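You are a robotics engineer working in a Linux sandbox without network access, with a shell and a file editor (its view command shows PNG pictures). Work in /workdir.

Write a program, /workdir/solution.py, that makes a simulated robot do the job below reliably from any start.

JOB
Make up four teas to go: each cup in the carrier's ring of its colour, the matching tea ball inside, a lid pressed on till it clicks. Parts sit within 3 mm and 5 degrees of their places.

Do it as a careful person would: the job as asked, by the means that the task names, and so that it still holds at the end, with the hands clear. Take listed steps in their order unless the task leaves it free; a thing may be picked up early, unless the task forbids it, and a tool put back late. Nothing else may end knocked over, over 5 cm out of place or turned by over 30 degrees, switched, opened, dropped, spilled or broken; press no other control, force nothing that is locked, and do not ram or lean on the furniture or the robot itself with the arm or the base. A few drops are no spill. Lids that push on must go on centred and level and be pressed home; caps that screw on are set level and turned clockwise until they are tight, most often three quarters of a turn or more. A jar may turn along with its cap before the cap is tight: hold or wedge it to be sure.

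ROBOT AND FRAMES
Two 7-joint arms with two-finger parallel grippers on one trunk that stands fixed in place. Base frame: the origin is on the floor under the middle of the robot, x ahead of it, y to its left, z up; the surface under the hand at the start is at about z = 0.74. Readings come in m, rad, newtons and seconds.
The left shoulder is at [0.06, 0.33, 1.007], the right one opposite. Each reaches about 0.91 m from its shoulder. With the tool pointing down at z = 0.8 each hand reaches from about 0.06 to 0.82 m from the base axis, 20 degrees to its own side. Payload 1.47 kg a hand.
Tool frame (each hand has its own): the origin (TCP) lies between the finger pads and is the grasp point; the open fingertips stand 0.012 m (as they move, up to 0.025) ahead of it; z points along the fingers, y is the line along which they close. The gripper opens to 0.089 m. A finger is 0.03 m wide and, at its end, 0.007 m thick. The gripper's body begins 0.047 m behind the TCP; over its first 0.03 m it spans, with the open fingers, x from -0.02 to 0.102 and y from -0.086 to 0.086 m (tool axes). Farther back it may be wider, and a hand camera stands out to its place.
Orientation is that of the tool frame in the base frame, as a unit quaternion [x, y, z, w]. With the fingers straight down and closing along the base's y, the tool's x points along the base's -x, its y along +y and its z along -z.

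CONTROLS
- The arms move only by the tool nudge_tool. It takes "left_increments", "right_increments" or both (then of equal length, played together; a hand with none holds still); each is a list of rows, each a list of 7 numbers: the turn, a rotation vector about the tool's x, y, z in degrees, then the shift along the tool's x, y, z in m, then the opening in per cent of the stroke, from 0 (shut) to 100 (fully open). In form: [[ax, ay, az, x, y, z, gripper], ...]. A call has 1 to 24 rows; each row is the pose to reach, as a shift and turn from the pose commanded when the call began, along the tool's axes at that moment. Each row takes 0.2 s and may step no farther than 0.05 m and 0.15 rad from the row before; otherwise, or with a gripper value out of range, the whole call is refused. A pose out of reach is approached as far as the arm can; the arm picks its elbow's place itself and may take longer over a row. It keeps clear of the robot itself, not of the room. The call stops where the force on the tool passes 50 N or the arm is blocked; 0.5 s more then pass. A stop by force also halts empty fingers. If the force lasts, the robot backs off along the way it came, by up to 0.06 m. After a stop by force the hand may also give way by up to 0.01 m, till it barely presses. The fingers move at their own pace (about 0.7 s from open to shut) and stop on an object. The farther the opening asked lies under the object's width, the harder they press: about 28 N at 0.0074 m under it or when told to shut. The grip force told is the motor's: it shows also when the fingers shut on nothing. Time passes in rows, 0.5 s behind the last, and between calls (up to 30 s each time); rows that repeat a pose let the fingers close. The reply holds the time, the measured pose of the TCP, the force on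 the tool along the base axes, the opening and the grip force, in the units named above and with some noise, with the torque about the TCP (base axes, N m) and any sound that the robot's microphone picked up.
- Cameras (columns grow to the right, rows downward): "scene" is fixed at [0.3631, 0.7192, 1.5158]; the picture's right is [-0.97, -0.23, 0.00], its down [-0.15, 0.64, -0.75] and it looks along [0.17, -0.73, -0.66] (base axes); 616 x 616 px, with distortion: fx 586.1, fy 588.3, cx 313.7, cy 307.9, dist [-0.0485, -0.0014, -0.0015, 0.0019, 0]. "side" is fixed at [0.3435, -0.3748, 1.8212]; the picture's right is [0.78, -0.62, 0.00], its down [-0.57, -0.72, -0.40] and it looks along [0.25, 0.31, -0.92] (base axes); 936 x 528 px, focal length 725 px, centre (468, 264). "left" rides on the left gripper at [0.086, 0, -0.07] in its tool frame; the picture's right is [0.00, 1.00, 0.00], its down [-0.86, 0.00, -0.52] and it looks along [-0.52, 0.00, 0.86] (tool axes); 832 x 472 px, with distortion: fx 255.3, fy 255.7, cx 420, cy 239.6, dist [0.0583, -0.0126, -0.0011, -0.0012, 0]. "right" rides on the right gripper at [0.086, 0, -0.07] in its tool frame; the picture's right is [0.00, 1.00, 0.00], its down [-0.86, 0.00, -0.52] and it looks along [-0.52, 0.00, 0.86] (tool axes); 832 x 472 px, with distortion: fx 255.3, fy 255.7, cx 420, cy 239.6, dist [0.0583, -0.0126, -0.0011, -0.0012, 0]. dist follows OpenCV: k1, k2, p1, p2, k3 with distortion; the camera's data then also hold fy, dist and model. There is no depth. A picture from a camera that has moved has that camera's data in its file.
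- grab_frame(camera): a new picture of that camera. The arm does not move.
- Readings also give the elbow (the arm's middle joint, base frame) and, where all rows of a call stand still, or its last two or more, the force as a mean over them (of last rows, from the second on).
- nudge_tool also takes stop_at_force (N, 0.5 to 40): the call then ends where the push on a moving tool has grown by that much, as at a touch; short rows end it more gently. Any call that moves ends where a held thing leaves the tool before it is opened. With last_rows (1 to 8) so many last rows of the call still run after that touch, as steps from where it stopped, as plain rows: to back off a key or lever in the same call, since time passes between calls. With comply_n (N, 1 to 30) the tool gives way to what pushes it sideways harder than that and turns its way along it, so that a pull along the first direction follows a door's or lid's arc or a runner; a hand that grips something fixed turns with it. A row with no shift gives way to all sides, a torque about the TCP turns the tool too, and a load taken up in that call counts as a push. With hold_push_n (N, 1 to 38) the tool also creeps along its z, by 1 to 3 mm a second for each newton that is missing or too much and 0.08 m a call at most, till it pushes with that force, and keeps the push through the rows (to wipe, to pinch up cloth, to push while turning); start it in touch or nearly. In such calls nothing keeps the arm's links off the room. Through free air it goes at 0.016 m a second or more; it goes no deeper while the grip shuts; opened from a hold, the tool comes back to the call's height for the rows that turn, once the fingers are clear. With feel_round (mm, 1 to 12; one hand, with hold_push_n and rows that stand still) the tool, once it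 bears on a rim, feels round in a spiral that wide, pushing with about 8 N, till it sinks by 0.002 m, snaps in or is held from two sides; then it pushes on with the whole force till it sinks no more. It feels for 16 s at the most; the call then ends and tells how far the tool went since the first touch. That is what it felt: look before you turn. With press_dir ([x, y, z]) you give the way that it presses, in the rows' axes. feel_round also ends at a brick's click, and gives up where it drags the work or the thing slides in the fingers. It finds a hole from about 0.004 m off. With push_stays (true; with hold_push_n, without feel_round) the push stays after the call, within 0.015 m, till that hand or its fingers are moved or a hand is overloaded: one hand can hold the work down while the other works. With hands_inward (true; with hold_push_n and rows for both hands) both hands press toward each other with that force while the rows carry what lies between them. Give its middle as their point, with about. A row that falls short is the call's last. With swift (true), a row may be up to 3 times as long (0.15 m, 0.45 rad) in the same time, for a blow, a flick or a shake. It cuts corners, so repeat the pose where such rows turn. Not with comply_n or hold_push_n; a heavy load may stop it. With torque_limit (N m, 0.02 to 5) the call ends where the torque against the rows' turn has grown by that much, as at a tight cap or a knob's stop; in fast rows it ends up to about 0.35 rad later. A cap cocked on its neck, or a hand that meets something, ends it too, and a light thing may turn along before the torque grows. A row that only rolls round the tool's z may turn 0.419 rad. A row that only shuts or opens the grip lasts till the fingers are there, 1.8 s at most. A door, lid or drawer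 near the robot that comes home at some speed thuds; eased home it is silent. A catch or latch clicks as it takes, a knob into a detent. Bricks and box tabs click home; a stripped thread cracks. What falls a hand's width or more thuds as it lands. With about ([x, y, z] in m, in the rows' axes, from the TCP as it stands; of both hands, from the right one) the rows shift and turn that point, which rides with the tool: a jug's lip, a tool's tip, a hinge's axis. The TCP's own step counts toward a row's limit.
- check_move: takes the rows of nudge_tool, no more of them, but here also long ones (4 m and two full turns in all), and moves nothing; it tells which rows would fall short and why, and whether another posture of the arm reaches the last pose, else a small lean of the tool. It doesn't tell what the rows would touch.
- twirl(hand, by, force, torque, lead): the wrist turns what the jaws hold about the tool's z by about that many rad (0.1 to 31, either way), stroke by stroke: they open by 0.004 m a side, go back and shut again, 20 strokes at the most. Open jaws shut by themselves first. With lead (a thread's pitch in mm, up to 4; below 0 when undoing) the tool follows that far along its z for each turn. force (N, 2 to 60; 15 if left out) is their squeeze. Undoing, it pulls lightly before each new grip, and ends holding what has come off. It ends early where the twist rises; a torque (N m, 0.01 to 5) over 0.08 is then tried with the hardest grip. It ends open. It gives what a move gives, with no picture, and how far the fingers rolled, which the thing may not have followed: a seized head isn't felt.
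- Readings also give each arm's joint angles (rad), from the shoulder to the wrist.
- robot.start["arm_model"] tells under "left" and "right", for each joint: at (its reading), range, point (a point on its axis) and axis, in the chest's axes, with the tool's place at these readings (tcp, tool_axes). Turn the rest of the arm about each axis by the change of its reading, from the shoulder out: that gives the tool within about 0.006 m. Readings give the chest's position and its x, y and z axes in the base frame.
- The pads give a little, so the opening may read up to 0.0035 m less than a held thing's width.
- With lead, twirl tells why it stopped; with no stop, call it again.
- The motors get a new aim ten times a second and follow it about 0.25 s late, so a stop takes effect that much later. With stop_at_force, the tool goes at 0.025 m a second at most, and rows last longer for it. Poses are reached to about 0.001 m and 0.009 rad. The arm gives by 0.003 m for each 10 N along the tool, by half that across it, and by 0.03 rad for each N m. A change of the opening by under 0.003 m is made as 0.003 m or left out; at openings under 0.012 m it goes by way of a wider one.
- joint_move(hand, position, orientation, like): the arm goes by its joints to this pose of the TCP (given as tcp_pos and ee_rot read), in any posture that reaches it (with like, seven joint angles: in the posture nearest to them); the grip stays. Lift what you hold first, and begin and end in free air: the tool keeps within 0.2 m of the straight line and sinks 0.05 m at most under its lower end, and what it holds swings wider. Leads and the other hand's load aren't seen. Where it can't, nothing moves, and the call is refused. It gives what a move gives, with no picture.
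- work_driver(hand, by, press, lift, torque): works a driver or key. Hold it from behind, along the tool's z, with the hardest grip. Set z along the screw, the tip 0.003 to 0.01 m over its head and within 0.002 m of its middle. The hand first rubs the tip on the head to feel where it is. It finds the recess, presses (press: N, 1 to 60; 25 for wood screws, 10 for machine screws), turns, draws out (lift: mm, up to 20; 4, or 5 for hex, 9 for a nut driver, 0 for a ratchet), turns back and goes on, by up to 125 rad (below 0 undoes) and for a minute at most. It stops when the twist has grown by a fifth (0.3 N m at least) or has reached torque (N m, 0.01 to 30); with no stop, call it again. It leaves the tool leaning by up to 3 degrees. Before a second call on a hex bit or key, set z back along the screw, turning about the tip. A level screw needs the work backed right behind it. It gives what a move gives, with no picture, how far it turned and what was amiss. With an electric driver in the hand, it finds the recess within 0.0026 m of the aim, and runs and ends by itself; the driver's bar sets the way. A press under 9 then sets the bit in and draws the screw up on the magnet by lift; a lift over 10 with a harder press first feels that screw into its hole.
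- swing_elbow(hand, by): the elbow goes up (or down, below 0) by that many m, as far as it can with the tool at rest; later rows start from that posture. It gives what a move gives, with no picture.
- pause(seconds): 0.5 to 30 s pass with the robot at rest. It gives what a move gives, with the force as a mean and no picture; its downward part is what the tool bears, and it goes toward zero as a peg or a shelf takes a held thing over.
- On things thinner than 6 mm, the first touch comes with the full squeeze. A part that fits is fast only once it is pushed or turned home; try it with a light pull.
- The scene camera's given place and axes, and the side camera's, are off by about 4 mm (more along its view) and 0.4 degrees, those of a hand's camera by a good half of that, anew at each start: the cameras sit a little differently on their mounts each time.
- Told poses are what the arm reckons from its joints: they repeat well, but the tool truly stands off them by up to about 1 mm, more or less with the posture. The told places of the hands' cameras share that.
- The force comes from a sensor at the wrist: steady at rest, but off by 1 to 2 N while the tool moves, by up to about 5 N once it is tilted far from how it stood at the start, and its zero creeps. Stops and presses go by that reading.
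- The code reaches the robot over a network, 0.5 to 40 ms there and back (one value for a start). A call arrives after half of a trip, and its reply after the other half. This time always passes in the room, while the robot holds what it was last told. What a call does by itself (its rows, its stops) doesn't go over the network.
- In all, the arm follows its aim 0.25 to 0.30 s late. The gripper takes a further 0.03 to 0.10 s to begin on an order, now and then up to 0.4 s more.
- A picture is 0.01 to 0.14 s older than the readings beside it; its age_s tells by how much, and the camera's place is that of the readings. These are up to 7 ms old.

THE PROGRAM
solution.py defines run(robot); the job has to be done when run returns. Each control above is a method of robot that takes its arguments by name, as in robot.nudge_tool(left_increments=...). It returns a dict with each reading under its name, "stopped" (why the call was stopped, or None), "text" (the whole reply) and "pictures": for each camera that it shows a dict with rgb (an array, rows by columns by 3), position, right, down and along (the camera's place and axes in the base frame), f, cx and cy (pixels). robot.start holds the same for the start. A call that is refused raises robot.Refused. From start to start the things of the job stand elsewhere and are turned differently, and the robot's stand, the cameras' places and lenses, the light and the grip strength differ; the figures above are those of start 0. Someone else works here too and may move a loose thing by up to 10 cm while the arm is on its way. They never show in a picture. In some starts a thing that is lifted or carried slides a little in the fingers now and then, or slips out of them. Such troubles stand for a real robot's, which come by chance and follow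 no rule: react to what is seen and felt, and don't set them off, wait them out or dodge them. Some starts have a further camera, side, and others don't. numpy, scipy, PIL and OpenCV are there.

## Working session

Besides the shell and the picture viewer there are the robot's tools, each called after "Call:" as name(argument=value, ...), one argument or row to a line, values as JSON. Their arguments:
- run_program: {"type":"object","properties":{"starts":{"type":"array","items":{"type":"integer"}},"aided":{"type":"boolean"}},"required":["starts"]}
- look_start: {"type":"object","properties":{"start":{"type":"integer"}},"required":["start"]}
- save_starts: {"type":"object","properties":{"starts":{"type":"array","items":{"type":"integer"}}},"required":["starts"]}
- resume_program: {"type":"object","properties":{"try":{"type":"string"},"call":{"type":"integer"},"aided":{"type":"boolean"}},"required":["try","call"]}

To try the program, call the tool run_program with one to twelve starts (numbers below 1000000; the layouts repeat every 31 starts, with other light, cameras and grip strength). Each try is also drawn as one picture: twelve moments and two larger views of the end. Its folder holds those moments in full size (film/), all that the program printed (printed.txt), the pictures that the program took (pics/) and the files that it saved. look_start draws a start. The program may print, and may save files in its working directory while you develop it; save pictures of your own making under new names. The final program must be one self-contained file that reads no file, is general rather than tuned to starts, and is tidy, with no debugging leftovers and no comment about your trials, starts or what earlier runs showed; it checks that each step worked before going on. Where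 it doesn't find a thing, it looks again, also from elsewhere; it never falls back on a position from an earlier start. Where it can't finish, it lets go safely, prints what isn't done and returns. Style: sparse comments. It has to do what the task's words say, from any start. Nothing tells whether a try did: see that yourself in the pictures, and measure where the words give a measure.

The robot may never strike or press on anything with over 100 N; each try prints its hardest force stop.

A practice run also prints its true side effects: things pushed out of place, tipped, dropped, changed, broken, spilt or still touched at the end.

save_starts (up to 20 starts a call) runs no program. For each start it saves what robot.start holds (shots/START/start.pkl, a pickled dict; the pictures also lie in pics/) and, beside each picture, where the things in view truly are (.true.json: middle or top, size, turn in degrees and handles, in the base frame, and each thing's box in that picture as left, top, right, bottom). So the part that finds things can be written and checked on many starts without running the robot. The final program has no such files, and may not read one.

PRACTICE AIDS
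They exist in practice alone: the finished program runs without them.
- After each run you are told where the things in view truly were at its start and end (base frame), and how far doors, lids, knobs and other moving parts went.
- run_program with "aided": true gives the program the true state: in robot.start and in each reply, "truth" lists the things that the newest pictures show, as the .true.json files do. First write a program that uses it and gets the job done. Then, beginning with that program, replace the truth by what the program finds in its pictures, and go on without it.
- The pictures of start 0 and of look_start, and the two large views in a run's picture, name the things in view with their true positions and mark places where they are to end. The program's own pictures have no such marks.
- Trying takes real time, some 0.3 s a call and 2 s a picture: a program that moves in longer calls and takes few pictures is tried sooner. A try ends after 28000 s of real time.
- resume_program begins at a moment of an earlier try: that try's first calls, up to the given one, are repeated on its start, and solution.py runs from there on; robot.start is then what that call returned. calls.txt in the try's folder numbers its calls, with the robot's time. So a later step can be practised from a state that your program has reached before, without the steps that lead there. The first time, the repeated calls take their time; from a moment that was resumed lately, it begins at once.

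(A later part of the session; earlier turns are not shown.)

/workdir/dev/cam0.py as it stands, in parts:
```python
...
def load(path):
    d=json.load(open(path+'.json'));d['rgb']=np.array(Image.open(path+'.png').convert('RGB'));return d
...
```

```bash
cd /workdir && cat src/20_arm.py src/40_plan.py
```

```text
class Arm:
    """One arm: its readings, its reach and its moves."""

    def __init__(self, robot, side):
        self.robot, self.side = robot, side
        self.sign = 1 if side == "left" else -1
        start = robot.start
        self.shoulder = (np.array(start["chest position"])
                         + np.array(start["arm_model"][side]["point"][1]) @ np.array(start["chest axes"]))
        self.opening = min(STROKE, start[f"{side}_gripper_width"])
        self.mount = np.zeros(6)
        self.held = None
        self.heard = []
        self.read(start)

    def read(self, reply):
        side = self.side
        self.R = Rotation.from_quat(reply[f"{side}_ee_rot"]).as_matrix()
        self.p = np.array(reply[f"{side}_tcp_pos"])
        self.width, self.squeeze = reply[f"{side}_gripper_width"], reply[f"{side}_gripper_force"]
        self.force = np.array(reply[f"{side}_contact_force"])
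        self.elbow = np.array(reply[f"{side}_elbow"])
        self.joints = np.array(reply[f"{side}_joint angles"])
        self.stopped = reply["stopped"]
        if reply.get("heard"):
            self.heard.append(str(reply["heard"]))
        # The yaw is counted through as the wrist has wound it, not modulo a full turn.
        wound = self.outward(self.p) + self.sign * (self.joints[6] + self.joints[4] * np.cos(self.joints[5]))
        yaw = np.arctan2(-self.R[0, 1], self.R[1, 1])
        yaw += 2 * np.pi * np.round((wound - yaw) / (2 * np.pi))
        self.pose = Pose(self.p, yaw, np.arctan2(self.R[2, 0], -self.R[2, 2]))

    def outward(self, point):
        """The yaw that puts the camera on the far side of the hand: the middle of the wrist's range."""
        return np.pi + np.arctan2(point[1] - self.shoulder[1], point[0] - self.shoulder[0])

    def wrist(self, pose):
        axis = pose.R[:, 2]
        centre = pose.p - WRIST_BACK * axis
        back = self.shoulder - centre
        return centre + WRIST_ASIDE * unit(back - (back @ axis) * axis)

    def stretch(self, pose):
        return float(np.linalg.norm(self.wrist(pose) - self.shoulder))

    def within_reach(self, pose):
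        """The pose, drawn toward the shoulder as far as need be."""
        for _ in range(4):
            excess = self.stretch(pose) - MAX_STRETCH
            if excess <= 0:
                break
            pose = pose.moved((excess + 0.0002) * heading(self.outward(pose.p)))
        return pose

    def follow(self, poses, **options):
        """Runs through closely spaced poses; returns why it stopped early, or None."""
        poses = list(poses)
        while poses:
            batch, poses = poses[:24], poses[24:]
            percent = min(100.0, 100 * self.opening / STROKE)
            rows = [[*np.degrees(turn_of(self.R.T @ pose.R)).tolist(), *((pose.p - self.p) @ self.R).tolist(), percent]
                    for pose in batch]
            try:
                self.read(self.robot.nudge_tool(**{f"{self.side}_increments": rows}, **options))
            except self.robot.Refused as refusal:
                raise Trouble(f"a move was refused: {refusal}") from refusal
            if self.stopped:
                return self.stopped
            if poses and (np.linalg.norm(batch[-1].p - self.p) > 0.008
                          or np.linalg.norm(turn_of(self.R.T @ batch[-1].R)) > 0.02):
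                poses = self.pose.steps_to(batch[-1], 0.03, 0.1) + poses
                if np.linalg.norm(batch[-1].p - self.p) > 0.03:
                    return "the arm fell short"
        return None

    def move(self, *waypoints, stride=0.04, **options):
        poses, last = [], self.pose
        for waypoint in waypoints:
            poses += last.steps_to(waypoint, stride, 0.125)
            last = waypoint
        return self.follow([self.within_reach(pose) for pose in poses[:-1]] + poses[-1:], **options)

    def off(self, pose):
        return max(np.linalg.norm(pose.p - self.p), 0.15 * np.linalg.norm(turn_of(self.R.T @ pose.R)))

    def settle(self, pose, within=0.0012):
        for _ in range(3):
            if self.off(pose) < within:
                return
            self.move(pose, pose, stride=0.02)
        if self.off(pose) > 0.004:
            raise Trouble(f"the {self.side} arm does not get to its pose")

    def stand(self, rows, **options):
        still = [[0.0] * 6 + [min(100.0, 100 * self.opening / STROKE)]] * rows
        self.read(self.robot.nudge_tool(**{f"{self.side}_increments": still}, **options))

    def grip(self, opening):
        self.opening = opening
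        self.stand(3)

    def raise_elbow(self):
        """Brings the elbow back up once it has drifted to a side."""
        line = unit(self.wrist(self.pose) - self.shoulder)
        out = self.elbow - self.shoulder
        if abs(unit(out - (out @ line) * line) @ unit(np.cross(UP, line))) > np.sin(deg(38)):
            try:
                self.read(self.robot.swing_elbow(hand=self.side, by=0.2))
            except self.robot.Refused:
                pass

    def carried(self, pose=None):
        """The held thing where it is with the tool at this pose."""
        p, R = (self.p, self.R) if pose is None else (pose.p, pose.R)
        return self.held.thing.placed(p + R @ self.held.foot, R @ self.held.axis)


Hold = namedtuple("Hold", "thing foot axis width")


# A grasp puts the point at `height` on the part's axis at `point` of the tool frame.
Grasp = namedtuple("Grasp", "style tilt height point width opening shut cost")
Plan = namedtuple("Plan", "cost arm grasp pick spot")


def grasps(thing):
    """The ways to take an upright part from above."""
    if thing.kind == "cup":
        for tilt, depth in itertools.product(deg([0, 8, 15, 22, 30, 40, 50, 58]), (0.019, 0.009)):
            yield Grasp("rim", tilt, 0.0695, (0, 0, fingertip(0.056) - depth), 0.056, 0.08, 0.051,
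                        tilt + 0.6 * (depth < 0.01))
    elif thing.kind == "lid":
        for tilt in deg([0, 5, 10, 14, 18, 25, 32, 40, 48]):
            aside = -0.009 * min(1, tilt / deg(25))
            yield Grasp("boss", tilt, 0.011 + (0.0155 + aside) * np.sin(tilt), (aside, 0, fingertip(0.047)),
                        0.047, 0.066, 0.039, 2 * tilt)
    else:
        for tilt in deg([0, 4, 8, 12, 15, 18, 22]):
            yield Grasp("knob", tilt, 0.0236, (-0.02 * tilt, 0, fingertip(0.008)), 0.008, 0.024, 0.0, 3 * tilt)
        for tilt in deg([0, 15, 30, 40, 50, 58]):
            aside = -0.009 * min(1, tilt / deg(30))
            yield Grasp("body", tilt, 0.0105, (aside, 0, fingertip(0.025) - 0.005), 0.025, 0.044, 0.0, 0.5 + tilt)


def pose_for(point_in_world, point_in_tool, yaw, tilt):
    pose = Pose((0, 0, 0), yaw, tilt)
    return pose.moved(point_in_world - pose.R @ np.asarray(point_in_tool))


def hold_of(thing, pose, width):
    return Hold(thing, (thing.foot - pose.p) @ pose.R, thing.axis @ pose.R, width)


def level_tilt(hold):
    """The tool's tilt at which the held thing is upright."""
    return float(np.arctan2(hold.axis[0], -hold.axis[2]))


def lift_of(thing, seat):
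    """How far above its place a part has to be before it can come in from the side."""
    if seat is None:
        return 0.03
    return {"cup": 0.044, "ball": 0.079, "lid": 0.022}[thing.kind]


class Planner:
    def __init__(self, world, arms):
        self.world, self.arms = world, arms

    def clearance(self, arm, pose, opening, ignore=(), hold=None):
        points = pose.to_world(hand_points(round(opening, 3)))
        if hold:
            points = np.vstack([points, hold.thing.placed(pose.to_world(hold.foot), pose.R @ hold.axis).outline()])
            ignore = (*ignore, hold.thing)
        wrist = arm.wrist(pose)
        forearm = np.array([wrist, wrist + 0.1 * unit(arm.shoulder + 0.3 * UP - wrist)])
        low = points[points[:, 2] < TABLE + 0.15]
        gap = min(0.05, points[:, 2].min() - TABLE + 0.02, forearm[0, 2] - 0.055 - TABLE)
        for body in self.world.obstacles():
            near = points if isinstance(body, Card) else low
            if body in ignore or not len(near) or (isinstance(body, Thing) and apart(body.foot, pose.p) > 0.4):
                continue
            gap = min(gap, body.distance(near).min(), body.distance(forearm).min() - 0.055)
        return gap

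    def best_yaw(self, arm, point, in_tool, tilt, lift, opening, ignore, yaws=None, prefer=None):
        """The cheapest pose that has the tool's point at this point, and that can be left upward."""
        middle = arm.outward(point)
        if yaws is None:
            yaws = middle + deg(np.arange(-120, 121, 15) if tilt < deg(12) else np.arange(-80, 81, 8))
        options = []
        for yaw in yaws:
            pose = pose_for(point, in_tool, yaw, tilt)
            stretch = max(arm.stretch(pose), arm.stretch(pose.moved(lift * UP)))
            if stretch <= MAX_STRETCH:
                options.append((0.12 * (yaw - middle) ** 2 + 20 * max(0, stretch - EASY_STRETCH)
                                + (0 if prefer is None else 0.1 * abs(yaw - prefer)), pose))
        best = (np.inf, None)
        for cost, pose in sorted(options, key=lambda option: option[0]):
            if cost >= best[0]:
                break
            gap = min(self.clearance(arm, pose.moved(up * UP), opening, ignore) for up in (0, 0.025))
            cost += 100 * max(0, 0.018 - gap)
            if gap > 0.002 and cost < best[0]:
                best = (cost, pose)
        return best

    def setting(self, arm, hold, foot, seat, prefer=None):
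        """The cheapest pose that stands the held thing upright with its foot at this place."""
        ignore = [hold.thing] + [thing for thing in self.world.things if seat and thing.seat == seat]
        if seat and hold.thing.kind == "ball":
            ignore.append(self.world.carrier)
        return self.best_yaw(arm, foot, hold.foot, level_tilt(hold), lift_of(hold.thing, seat),
                             hold.width + 0.014, ignore, prefer=prefer)

    def pickings(self, thing, arms):
        for arm, grasp in itertools.product(arms, grasps(thing)):
            cost, pick = self.best_yaw(arm, thing.at(grasp.height), grasp.point, grasp.tilt, 0.04,
                                       grasp.opening, [thing])
            if pick:
                yield Plan(cost + grasp.cost + 0.5 * apart(thing.foot, arm.shoulder), arm, grasp, pick, None)

    def direct(self, thing, seat, arms):
        """The best way to take a part and put it into its seat in one go."""
        best = None
        for plan in sorted(self.pickings(thing, arms), key=lambda plan: plan.cost):
            if best and plan.cost >= best.cost:
                break
            if plan.grasp.style == "body" or plan.grasp.tilt > deg(31 if thing.kind == "cup" else 23):
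                continue
            hold = hold_of(thing, plan.pick, plan.grasp.width)
            cost = plan.cost + self.setting(plan.arm, hold, self.world.place_of(thing, seat), seat)[0]
            if cost < (best.cost if best else np.inf):
                best = plan._replace(cost=cost)
        return best

    def staged(self, thing, seat):
        """A way to bring a part to a free spot of the table from which it can go straight to its seat."""
        goal = self.world.place_of(thing, seat)
        spots = sorted(self.world.free_spots(thing), key=lambda spot: apart(spot, thing.foot) + 0.3 * apart(spot, goal))
        plans = sorted(self.pickings(thing, self.arms), key=lambda plan: plan.cost)[:3]
        best = None
        for rank, spot in enumerate(spots):
            if min(apart(spot, arm.shoulder) for arm in self.arms) > 0.69:
                continue
            if best and rank > best[1] + 12:
                break
            for plan in plans:
                cost = plan.cost + self.setting(plan.arm, hold_of(thing, plan.pick, plan.grasp.width), spot, None)[0]
                if np.isfinite(cost):
                    with self.world.without(thing):
                        then = self.direct(thing.placed(spot, UP), seat, self.arms)
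                    cost += (then.cost if then else np.inf) + 3 * apart(spot, thing.foot)
                    if cost < (best[0].cost if best else np.inf):
                        best = (plan._replace(cost=cost, spot=spot), best[1] if best else rank)
                    break
        return best and best[0]

    def plan(self, thing, seat):
        direct = self.direct(thing, seat, self.arms)
        if direct and direct.cost < 3.0:
            return direct
        plans = [plan for plan in (direct, self.staged(thing, seat)) if plan]
        if not plans:
            raise Trouble(f"no way to take the {thing}")
        return min(plans, key=lambda plan: plan.cost)

    def route(self, arm, goal):
        """Waypoints to the goal: up, across and down, as low as is clear."""
        start, hold = arm.pose, arm.held
        opening = max(arm.width, arm.opening)
        wanted = 0.014 if hold else 0.025
        wanted = min(wanted, self.clearance(arm, goal, opening, hold=hold) - 0.003)
        floor = max(start.p[2], goal.p[2]) if hold else max(min(start.p[2], goal.p[2]), TABLE + 0.135)
        best = (-np.inf, None)
        for back, up in sorted(itertools.product((0, 0.06, 0.14), np.arange(0, 0.17, 0.02)), key=sum):
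            ends = [end.at_height(max(floor + up, end.p[2])) for end in (start, goal)]
            across = [end.moved(back * heading(arm.outward(end.p))) for end in ends] if back else []
            way = [arm.within_reach(pose) for pose in (ends[0], *across, ends[1])]
            gap = np.inf
            for pose in (step for a, b in zip(way, way[1:]) for step in a.steps_to(b, 0.02, 0.2)):
                gap = min(gap, self.clearance(arm, arm.within_reach(pose), opening, hold=hold))
                if gap <= best[0]:
                    break
            if gap > best[0]:
                best = (gap, way)
            if gap >= wanted:
                break
        if best[0] < 0.0:
            raise Trouble("no clear way for the arm")
        stops = [start] + best[1] + [goal]
        return [b for a, b in zip(stops, stops[1:])
                if b is goal or np.linalg.norm(b.p - a.p) + abs(b.yaw - a.yaw) + abs(b.tilt - a.tilt) > 0.002]
```

```bash
cd /workdir && cat dev/aided_job.py dev/cam0.py dev/rep.sh
```

```text
import contextlib, time
NAME={v:k for k,v in COLOURS.items()}
class World:
    def __init__(s,robot):
        s.robot=robot;s.things=[];s.carrier=None;s.card=None;s.update(robot.start['truth'])
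        if not s.card: s.card=Card(s.carrier.place[0]+0.235,s.carrier.place[1],0)
    def update(s,T):
        for t in T:
            n=t['name'].split();c=np.array(t['centre'])
            if 'carrier' in n: s.carrier=Carrier(c[0],c[1],deg(t['yaw']+90),{RED:(1,1),YELLOW:(1,-1),GREEN:(-1,1),BLUE:(-1,-1)});continue
            if 'leaflet' in n: s.card=Card(c[0]-0.0965,c[1],deg(t['yaw']+90));continue
            kind=n[-1];col=NAME.get(n[0],WHITE);foot=c-UP*HEIGHT[kind]/2
            same=[x for x in s.things if x.kind==kind and x.colour==col]
            if len(same)<(4 if kind=='lid' else 1): s.things.append(Thing(kind,col,foot));s.things[-1].tilt=0;continue
            x=min(same,key=lambda x:np.linalg.norm(x.foot-foot))
            if np.linalg.norm(x.foot-foot)>0.0025 or t['tilt']>3:print('     truth differs:',x,x.foot.round(4),foot.round(4),'tilt',t['tilt'],t['foot_top_z'])
            x.foot=foot;x.tilt=t['tilt']
    def obstacles(s): return s.things+[s.carrier,s.card]
    @contextlib.contextmanager
    def without(s,t):
        s.things.remove(t);yield;s.things.append(t)
    def get(s,kind,c): return [t for t in s.things if t.kind==kind and t.colour==c][0]
    def place_of(s,t,seat):
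        if t.kind=='cup':return s.carrier.ring(seat,CARRIER_FLOOR)
        return s.get('cup',seat).at(CUP_FLOOR if t.kind=='ball' else LID_SEAT)
    def free_spots(s,t):
        P=np.array([(x,y,TABLE) for x in np.arange(0.42,0.8,0.03) for y in np.arange(-0.48,0.5,0.03)])
        d=np.min([b.distance(P+0.01*UP) for b in s.obstacles() if b is not t],0)
        return P[d>0.07]
def run(robot):
    arms=[Arm(robot,'left'),Arm(robot,'right')];W=World(robot);P=Planner(W,arms)
    def log(a,tag): print(f'  {tag}',a.side,a.p,'yt',np.degrees([a.pose.yaw,a.pose.tilt]).round(),'w',a.width,a.squeeze,'F',a.force,'q',a.joints.round(1),(a.stopped or '')[:90],a.heard);a.heard=[]
    def look(a):
        if a.held: c=a.carried();a.held.thing.foot=c.foot
        W.update(robot.grab_frame(camera=a.side)['truth'])
        if a.held: a.held=a.held._replace(foot=(a.held.thing.foot-a.p)@a.R)
    def travel(a,goal):
        s=a.move(*P.route(a,goal),stride=0.03 if a.held else 0.045)
        if s and not a.held and 'left the tool' in s: s=a.move(*P.route(a,goal))
        if s: log(a,'STOP');raise Trouble(s)
        if a.off(goal)>0.004:log(a,'OFF')
        a.settle(goal,0.003)
    def park(a):
        p=np.array([0.36,a.sign*0.42,1.0]);g=Pose(p,a.outward(p))
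        if a.off(g)>0.01:travel(a,g);a.raise_elbow()
    def bring(t,seat):
        t0=time.time();pl=P.plan(t,seat);a=pl.arm;g=pl.grasp
        print(t,COLOURS[seat],a.side,g.style,round(np.degrees(g.tilt)),round(pl.cost,2),pl.spot,'plan s',round(time.time()-t0,1))
        park([b for b in arms if b is not a][0])
        a.opening=g.opening;f0=t.foot.copy()
        travel(a,pl.pick.moved(0.04*UP));look(a)
        if apart(f0,t.foot)>0.01: log(a,'MOVED');return
        pick=pose_for(t.at(g.height),g.point,pl.pick.yaw,g.tilt)
        a.settle(pick.moved(0.04*UP))
        if a.move(pick,stride=0.01,stop_at_force=4): log(a,'BUMP');a.move(pick.moved(0.04*UP));return
        a.grip(g.shut);log(a,'shut')
        a.held=hold_of(t,a.pose,g.width)
        if a.move(a.pose.moved(0.02*UP),stride=0.01):log(a,'LIFT STOP')
        look(a);log(a,'lifted')
        if t.foot[2]<TABLE+0.005: raise Trouble('not lifted')
        s=None if pl.spot is not None else seat
        foot=pl.spot if s is None else W.place_of(t,s)
        c,put=P.setting(a,a.held,foot,s,a.pose.yaw)
        travel(a,put.moved(lift_of(t,s)*UP));look(a);log(a,'over')
        if t.foot[2]<foot[2]+0.005: raise Trouble('lost')
        foot=pl.spot if s is None else W.place_of(t,s)
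        put=pose_for(foot,a.held.foot,put.yaw,put.tilt)
        a.settle(put.moved((lift_of(t,s)-0.005)*UP),0.0008)
        a.move(put.moved(-0.003*UP),stride=0.01,stop_at_force=2.5);log(a,f'down {(a.p-put.p).round(4)}')
        if t.kind=='lid' and s:
            for f in (12,18,22,26,30):
                a.stand(4,hold_push_n=f,press_dir=(-UP@a.R).tolist());h=a.heard;log(a,f'press {f} {(a.p-put.p).round(4)}')
                if h:break
            a.move(a.pose.moved(0.005*UP),stride=0.005) if 0 else None
        t.foot=a.carried().foot;t.seat=s
        a.grip({'rim':0.076,'boss':0.062,'knob':0.013,'body':0.04}[g.style]);a.held=None
        up=a.within_reach(put.moved(max(0.05,lift_of(t,s))*UP))
        if a.move(up,stride=0.02):log(a,'up stop');a.move(up,stride=0.02)
        a.raise_elbow();look(a)
    for a in arms: park(a)
    for kind in ('cup','ball','lid'):
        for c in (RED,YELLOW,GREEN,BLUE):
            for _ in range(5):
                if any(t.kind==kind and t.seat==c for t in W.things):break
                cand=[t for t in W.things if t.kind==kind and t.seat is None and t.colour in (c,WHITE) and t.tilt<15]
                if not cand:print('NO',kind,c);break
                t=min(cand,key=lambda t:apart(t.foot,W.carrier.ring(c)))
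                try: bring(t,c)
                except Trouble as e:
                    print('TROUBLE',e)
                    for a in arms:
                        if a.held:
                            look(a);robot.pause(seconds=1.5);a.held=None;a.grip(0.08);a.move(a.within_reach(a.pose.moved(0.08*UP)));look(a);robot.grab_frame(camera='scene')
    for a in arms: park(a)
import numpy as np, json, cv2
from PIL import Image
def load(path):
    d=json.load(open(path+'.json'));d['rgb']=np.array(Image.open(path+'.png').convert('RGB'));return d
class Cam:
    def __init__(s,p):
        s.rgb=p['rgb'];s.o=np.array(p['position'],float);M=np.array([p['right'],p['down'],p['along']],float)
        u,_,vt=np.linalg.svd(M);s.M=u@vt
        s.K=np.array([[p['f'],0,p['cx']],[0,p.get('fy',p['f']),p['cy']],[0,0,1.]]);s.d=np.array(p.get('dist',[0]*5),float)
    def proj(s,P):
        c=(np.asarray(P,float)-s.o)@s.M.T;x=c[...,0]/c[...,2];y=c[...,1]/c[...,2];r=x*x+y*y;k1,k2,p1,p2,k3=s.d
        f=1+k1*r+k2*r*r+k3*r**3
        return np.stack([(x*f+2*p1*x*y+p2*(r+2*x*x))*s.K[0,0]+s.K[0,2],(y*f+p1*(r+2*y*y)+2*p2*x*y)*s.K[1,1]+s.K[1,2]],-1)
    def ray(s,uv):
        n=cv2.undistortPointsIter(np.array(uv,float).reshape(-1,1,2),s.K,s.d,None,None,(3,50,1e-9)).reshape(-1,2)
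        return np.c_[n,np.ones(len(n))]@s.M
    def at(s,uv,z,ax=2):
        r=s.ray(uv);return s.o+r*((z-s.o[ax])/r[:,ax])[:,None]
    def top(s,c,half,z,res):
        g=np.arange(-half,half,res);X,Y=np.meshgrid(c[0]-g,c[1]-g,indexing='ij')
        uv=s.proj(np.stack([X,Y,np.full_like(X,z)],-1)).astype(np.float32)
        return cv2.remap(s.rgb,uv[...,0],uv[...,1],cv2.INTER_CUBIC)
def circ(c,r,z,n=90):
    a=np.linspace(0,2*np.pi,n,endpoint=False);return np.c_[c[0]+r*np.cos(a),c[1]+r*np.sin(a),np.full(n,z)]
#!/bin/bash
for d in "$@"; do echo "=== $d"; sed -e 's/ q \[[^]]*\]//' -e 's/stopped in row . ([a-z]* hand): the force on the tool changed[^[]*/TOUCH/' $d/printed.txt | grep -v -E '^  (shut|lifted|over|down|press)' | cut -c1-190; done
```

```bash
cd /workdir && ls runs/006_start0 runs/006_start0/pics | head -40; cat runs/006_start0/calls.txt | head -30; cat runs/006_start0/pics/$(ls runs/006_start0/pics | grep json | sed -n 6p); echo; python3 -c "
import pickle
d=pickle.load(open('shots/0/start.pkl','rb'))
print(d.keys());import json;print(json.dumps(d['arm_model'])[:2500]); print({k:{kk:(vv if kk!='rgb' else vv.shape) for kk,vv in v.items()} for k,v in d['pictures'].items()})"
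```

```text
runs/006_start0:
calls.txt
film
film.png
pics
printed.txt
solution.py

runs/006_start0/pics:
000_left.json
000_left.png
000_right.json
000_right.png
000_scene.json
000_scene.png
000_side.json
000_side.png
007_right.json
007_right.png
012_right.json
012_right.png
015_right.json
015_right.png
021_right.json
021_right.png
023_right.json
023_right.png
030_right.json
030_right.png
033_right.json
033_right.png
039_right.json
039_right.png
041_right.json
041_right.png
048_right.json
048_right.png
051_right.json
051_right.png
059_right.json
1 5.4 s nudge_tool
2 6.9 s nudge_tool
3 12.3 s nudge_tool
4 15.7 s nudge_tool
5 15.7 s grab_frame
6 18.6 s nudge_tool
7 20.7 s nudge_tool
8 21.9 s nudge_tool
9 21.9 s grab_frame
10 24.6 s nudge_tool
11 24.7 s grab_frame
12 25.6 s nudge_tool
13 28.1 s nudge_tool
14 29.6 s nudge_tool
15 30.8 s nudge_tool
16 30.8 s grab_frame
17 32.8 s nudge_tool
18 32.9 s grab_frame
19 33.8 s nudge_tool
20 34.9 s nudge_tool
21 37.1 s nudge_tool
22 38.6 s nudge_tool
23 39.8 s nudge_tool
24 39.8 s grab_frame
25 42.4 s nudge_tool
26 42.4 s grab_frame
27 43.4 s nudge_tool
28 45.9 s nudge_tool
29 47.2 s nudge_tool
30 48.4 s nudge_tool
{"position": [0.7432, -0.2608, 0.9135], "right": [0.0977, -0.9952, -0.0013], "down": [-0.915, -0.0903, 0.3931], "along": [-0.3913, -0.0373, -0.9195], "f": 255.3, "cx": 420.0, "cy": 239.6, "fy": 255.7, "dist": [0.0583, -0.0126, -0.0011, -0.0012, 0], "model": "radial", "age_s": 0.03}
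dict_keys(['stopped', 'text', 'time', 'left_tcp_pos', 'left_ee_rot', 'left_contact_force', 'left_torque', 'left_gripper_width', 'left_gripper_force', 'left_joint angles', 'left_elbow', 'right_tcp_pos', 'right_ee_rot', 'right_contact_force', 'right_torque', 'right_gripper_width', 'right_gripper_force', 'right_joint angles', 'right_elbow', 'chest position', 'chest axes', 'pictures', 'arm_model'])
{"left": {"at": [0.41417, 0.06423, 0.21468, 1.88914, -0.01379, 1.18979, -2.50734], "range": [[-3.05433, 3.05433], [-2.02458, 2.05949], [-3.05433, 3.05433], [-0.05236, 3.15905], [-3.05433, 3.05433], [-1.65806, 3.10669], [-3.05433, 3.05433]], "point": [[0.06, 0.33, 0.0], [0.06, 0.33, 0.0], [0.0772, 0.3224, 0.2924], [0.1196, 0.2916, 0.2891], [0.3996, 0.0871, 0.2336], [0.3996, 0.0871, 0.2336], [0.4608, 0.042, 0.1366]], "axis": [[0.0, 0.0, -1.0], [0.4025, 0.9154, 0.0], [-0.0588, 0.0259, -0.9979], [0.5879, 0.8088, -0.0137], [-0.7478, 0.5499, 0.372], [0.5921, 0.8059, -0.0009], [0.0007, 0.0006, 1.0]], "slides": [false, false, false, false, false, false, false], "tcp": [0.4607, 0.0419, -0.0132], "tool_axes": [[-1.0, -0.0006, 0.0007], [-0.0006, 1.0, -0.0006], [-0.0007, -0.0006, -1.0]]}, "right": {"at": [-1.08577, -0.16127, 0.79988, 2.10626, 0.12549, 1.15122, 2.79811], "range": [[-3.05433, 3.05433], [-2.02458, 2.05949], [-3.05433, 3.05433], [-0.05236, 3.15905], [-3.05433, 3.05433], [-1.65806, 3.10669], [-3.05433, 3.05433]], "point": [[0.06, -0.33, 0.0], [0.06, -0.33, 0.0], [0.0381, -0.2884, 0.2892], [0.0882, -0.3028, 0.2951], [0.4154, -0.4097, 0.2258], [0.4154, -0.4097, 0.2258], [0.487, -0.4354, 0.1288]], "axis": [[0.0, 0.0, 1.0], [0.8847, 0.4662, 0.0], [-0.0748, 0.142, 0.987], [0.2865, 0.9511, -0.1151], [0.8597, -0.3082, -0.4074], [0.3372, 0.9414, -0.0008], [-0.0002, -0.0008, -1.0]], "slides":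 [false, false, false, false, false, false, false], "tcp": [0.4869, -0.4356, -0.021], "tool_axes": [[-1.0, 0.0004, 0.0002], [0.0004, 1.0, -0.0008], [-0.0002, -0.0008, -1.0]]}}
{'scene': {'position': array([0.3631, 0.7192, 1.5158]), 'right': array([-0.9733, -0.2295,  0.    ]), 'down': array([-0.1513,  0.6419, -0.7517]), 'along': array([ 0.1725, -0.7317, -0.6595]), 'f': 586.1, 'cx': 313.7, 'cy': 307.9, 'fy': 588.3, 'dist': array([-0.0485, -0.0014, -0.0015,  0.0019,  0.    ]), 'model': 'radial', 'age_s': 0.074, 'rgb': (616, 616, 3)}, 'right': {'position': array([ 0.4014, -0.4357,  1.0568]), 'right': array([ 8.e-04,  1.e+00, -1.e-03]), 'down': array([ 8.556e-01, -2.000e-04,  5.176e-01]), 'along': array([ 0.5176, -0.0012, -0.8556]), 'f': 255.3, 'cx': 420.0, 'cy': 239.6, 'fy': 255.7, 'dist': array([ 0.0583, -0.0126, -0.0011, -0.0012,  0.    ]), 'model': 'radial', 'age_s': 0.023, 'rgb': (472, 832, 3)}, 'left': {'position': array([0.3747, 0.0422, 1.0648]), 'right': array([-3.e-04,  1.e+00, -7.e-04]), 'down': array([8.558e-01, 6.000e-04, 5.173e-01]), 'along': array([ 5.173e-01, -5.000e-04, -8.558e-01]), 'f': 255.3, 'cx': 420.0, 'cy': 239.6, 'fy': 255.7, 'dist': array([ 0.0583, -0.0126, -0.0011, -0.0012,  0.    ]), 'model': 'radial', 'age_s': 0.038, 'rgb': (472, 832, 3)}, 'side': {'position': array([ 0.3435, -0.3748,  1.8212]), 'right': array([ 0.7838, -0.6211,  0.    ]), 'down': array([-0.57  , -0.7193, -0.3971]), 'along': array([ 0.2466,  0.3113, -0.9178]), 'f': 725.3, 'cx': 468.0, 'cy': 264.0, 'age_s': 0.044, 'rgb': (528, 936, 3)}}
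```

View /workdir/start0/pics/000_scene.png

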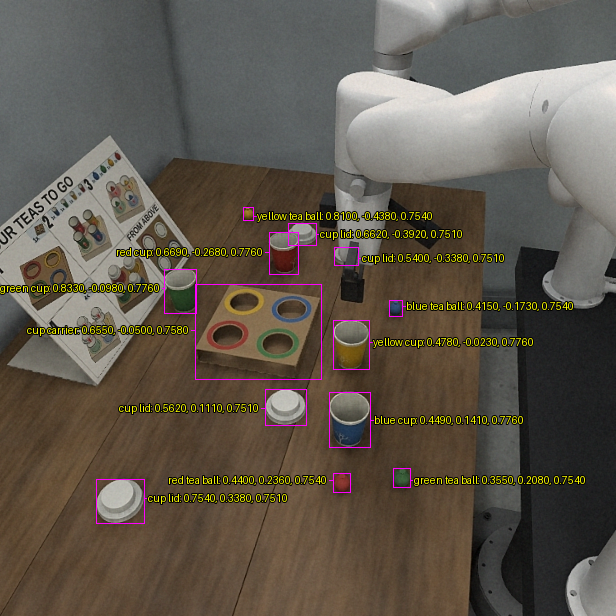

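View /workdir/shots/0/pics/000_left.png

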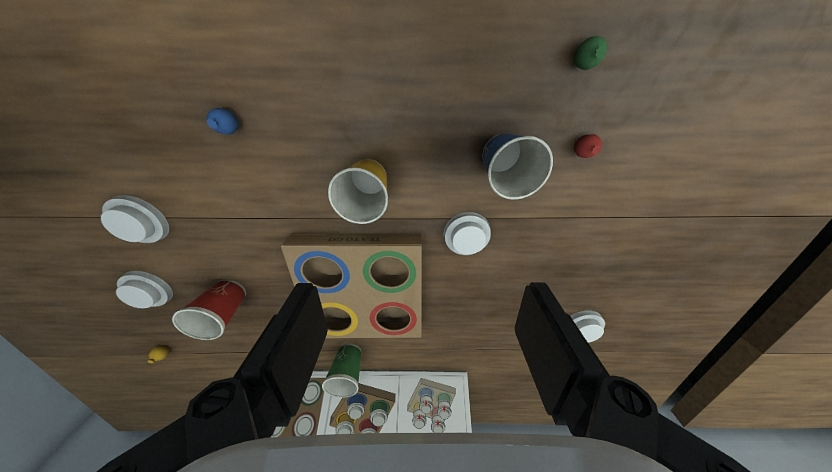

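```bash
cd /workdir && mkdir -p tmp && cat > dev/sheet.py <<'E'
import sys,cv2,numpy as np
out=sys.argv[1];cols=int(sys.argv[2]);sc=float(sys.argv[3]);fs=sys.argv[4:]
ims=[]
for f in fs:
    im=cv2.imread(f);im=cv2.resize(im,None,fx=sc,fy=sc,interpolation=cv2.INTER_AREA if sc<1 else cv2.INTER_CUBIC)
    cv2.putText(im,'/'.join(f.split('/')[-3:]).replace('/pics',''),(4,14),0,0.45,(0,255,255),1);ims.append(im)
H=max(i.shape[0] for i in ims);W=max(i.shape[1] for i in ims)
S=np.zeros((H*((len(ims)+cols-1)//cols),W*cols,3),np.uint8)
for k,i in enumerate(ims):S[k//cols*H:k//cols*H+i.shape[0],k%cols*W:k%cols*W+i.shape[1]]=i
cv2.imwrite(out,S)
E
ls runs/006_start0/pics/*.png | wc -l; f=($(ls runs/006_start0/pics/*.png | grep -v 000_)); python3 dev/sheet.py tmp/a.png 2 0.9 ${f[0]} ${f[1]} ${f[2]} ${f[3]} ${f[16]} ${f[17]} ${f[18]} ${f[19]}; python3 dev/sheet.py tmp/b.png 2 0.9 ${f[32]} ${f[33]} ${f[34]} ${f[35]} ${f[44]} ${f[45]} ${f[46]} ${f[47]}
```

```text
36Traceback (most recent call last):
  File "/workdir/dev/sheet.py", line 7, in <module>
    H=max(i.shape[0] for i in ims);W=max(i.shape[1] for i in ims)
ValueError: max() iterable argument is empty
```

View /workdir/tmp/a.png

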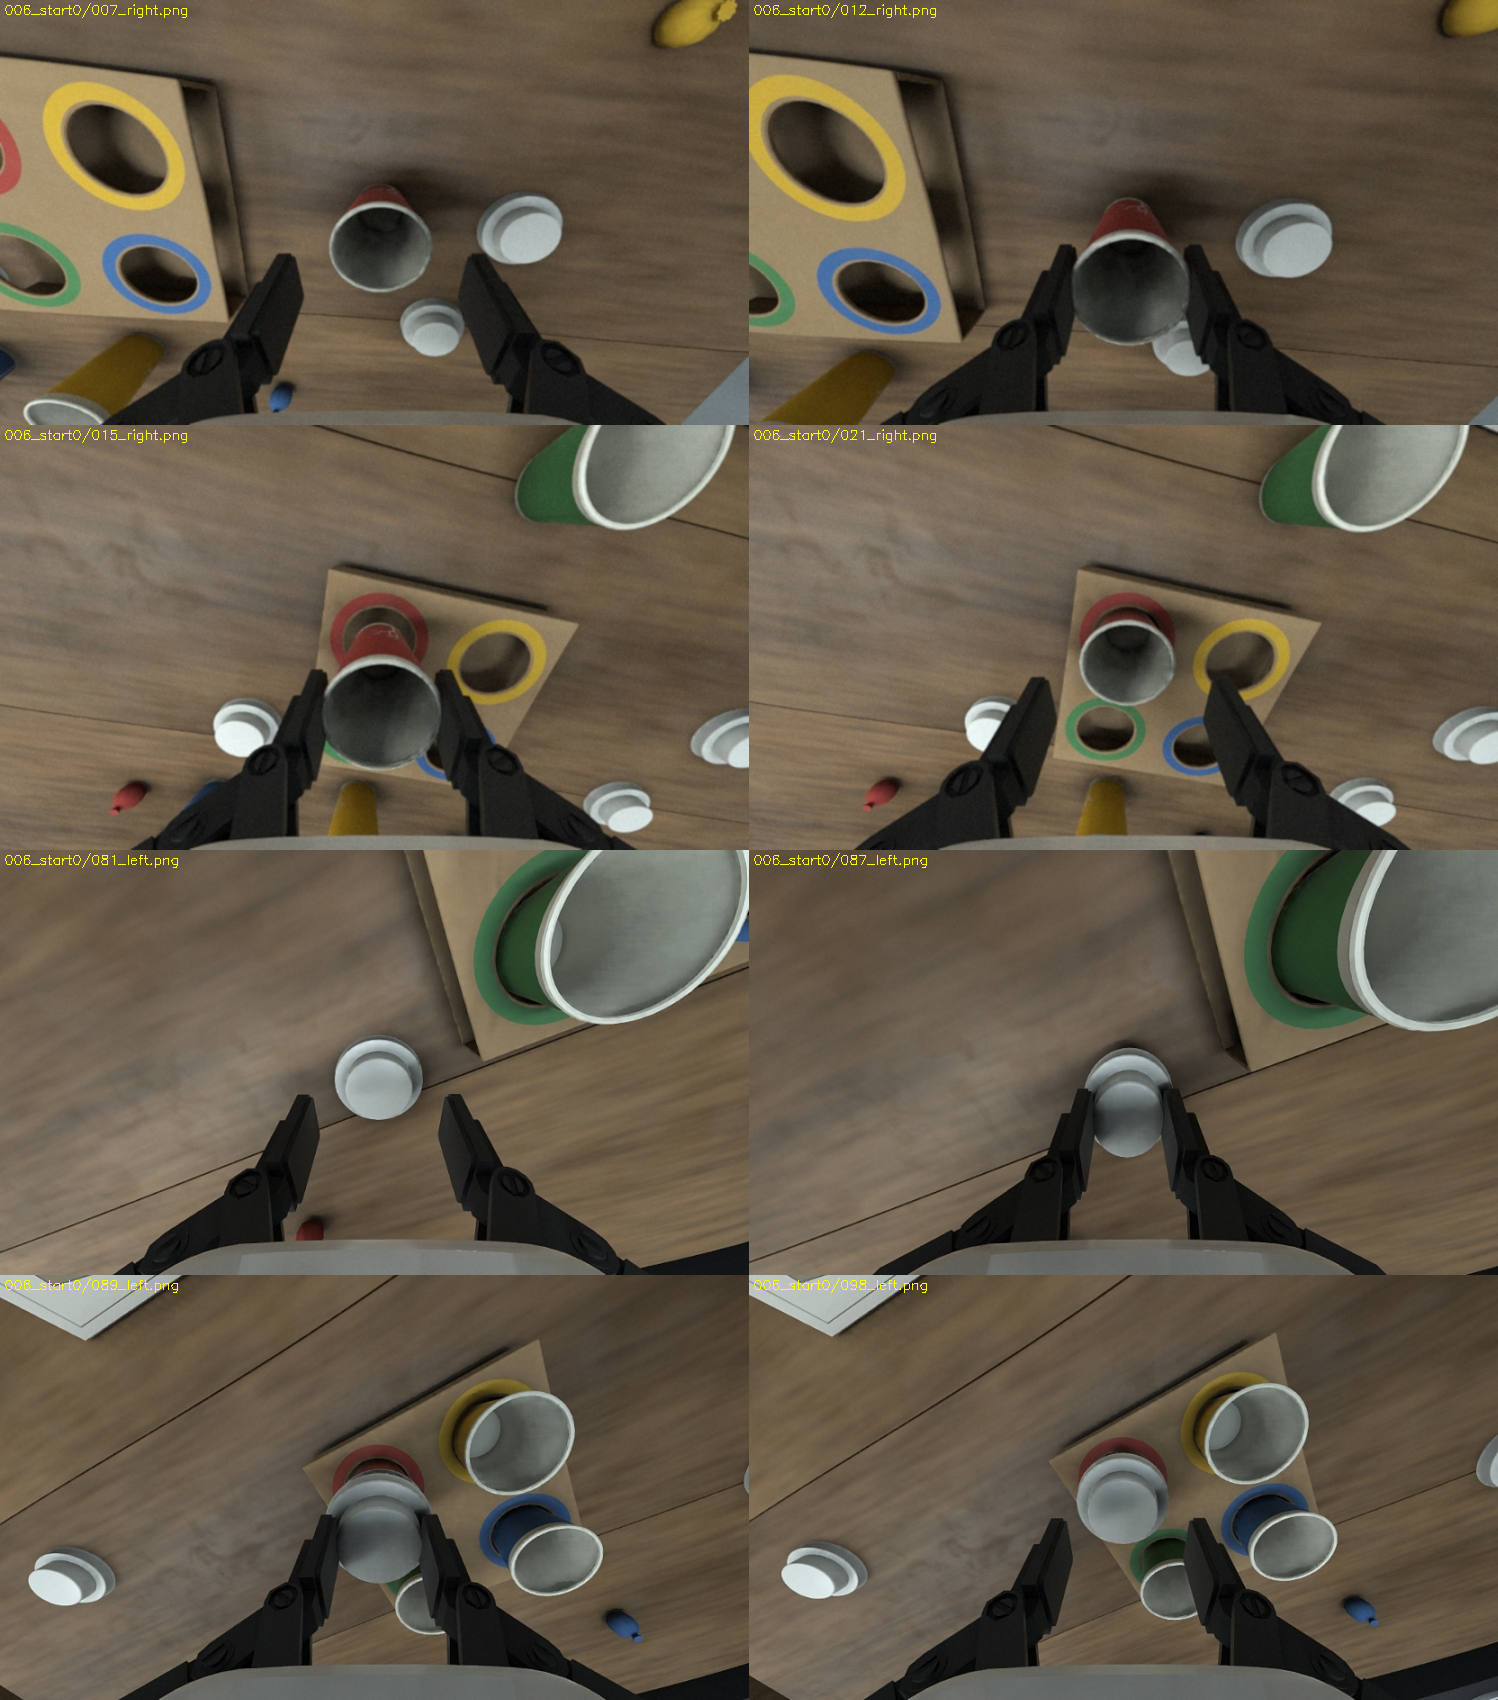

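View /workdir/tmp/b.png

```text
The path /workdir/tmp/b.png does not exist. Please provide a valid path.
```

```bash
cd /workdir && f=($(ls runs/007_start6/pics/*.png | grep -v 000_)); echo ${#f[@]}; python3 dev/sheet.py tmp/b.png 2 0.9 ${f[17]} ${f[18]} ${f[19]} ${f[20]} ${f[29]} ${f[30]} ${f[31]} ${f[32]}; cat shots/3/pics/000_left.true.json | head -c 900
```

```text
53
{"time_s": 0.0, "things": [{"name": "red cup", "centre": [0.408, -0.272, 0.776], "size": [0.062, 0.062, 0.072], "yaw": 82.0, "tilt": 0, "foot_top_z": [0.74, 0.812], "box": [8, 80, 146, 153]}, {"name": "red tea ball", "centre": [0.569, 0.375, 0.754], "size": [0.026, 0.026, 0.029], "yaw": 90.0, "tilt": 0, "foot_top_z": [0.74, 0.769], "box": [602, 225, 626, 243]}, {"name": "yellow cup", "centre": [0.359, 0.027, 0.776], "size": [0.062, 0.062, 0.072], "yaw": 131.0, "tilt": 0, "foot_top_z": [0.74, 0.812], "box": [324, 18, 395, 106]}, {"name": "yellow tea ball", "centre": [0.903, -0.182, 0.754], "size": [0.026, 0.026, 0.029], "yaw": 47.0, "tilt": 0, "foot_top_z": [0.74, 0.769]}, {"name": "green cup", "centre": [0.556, -0.235, 0.776], "size": [0.062, 0.062, 0.072], "yaw": -102.0, "tilt": 0, "foot_top_z": [0.74, 0.812], "box": [141, 209, 228, 268]}, {"name": "green tea ball", "centre": [0.631, 0.
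```

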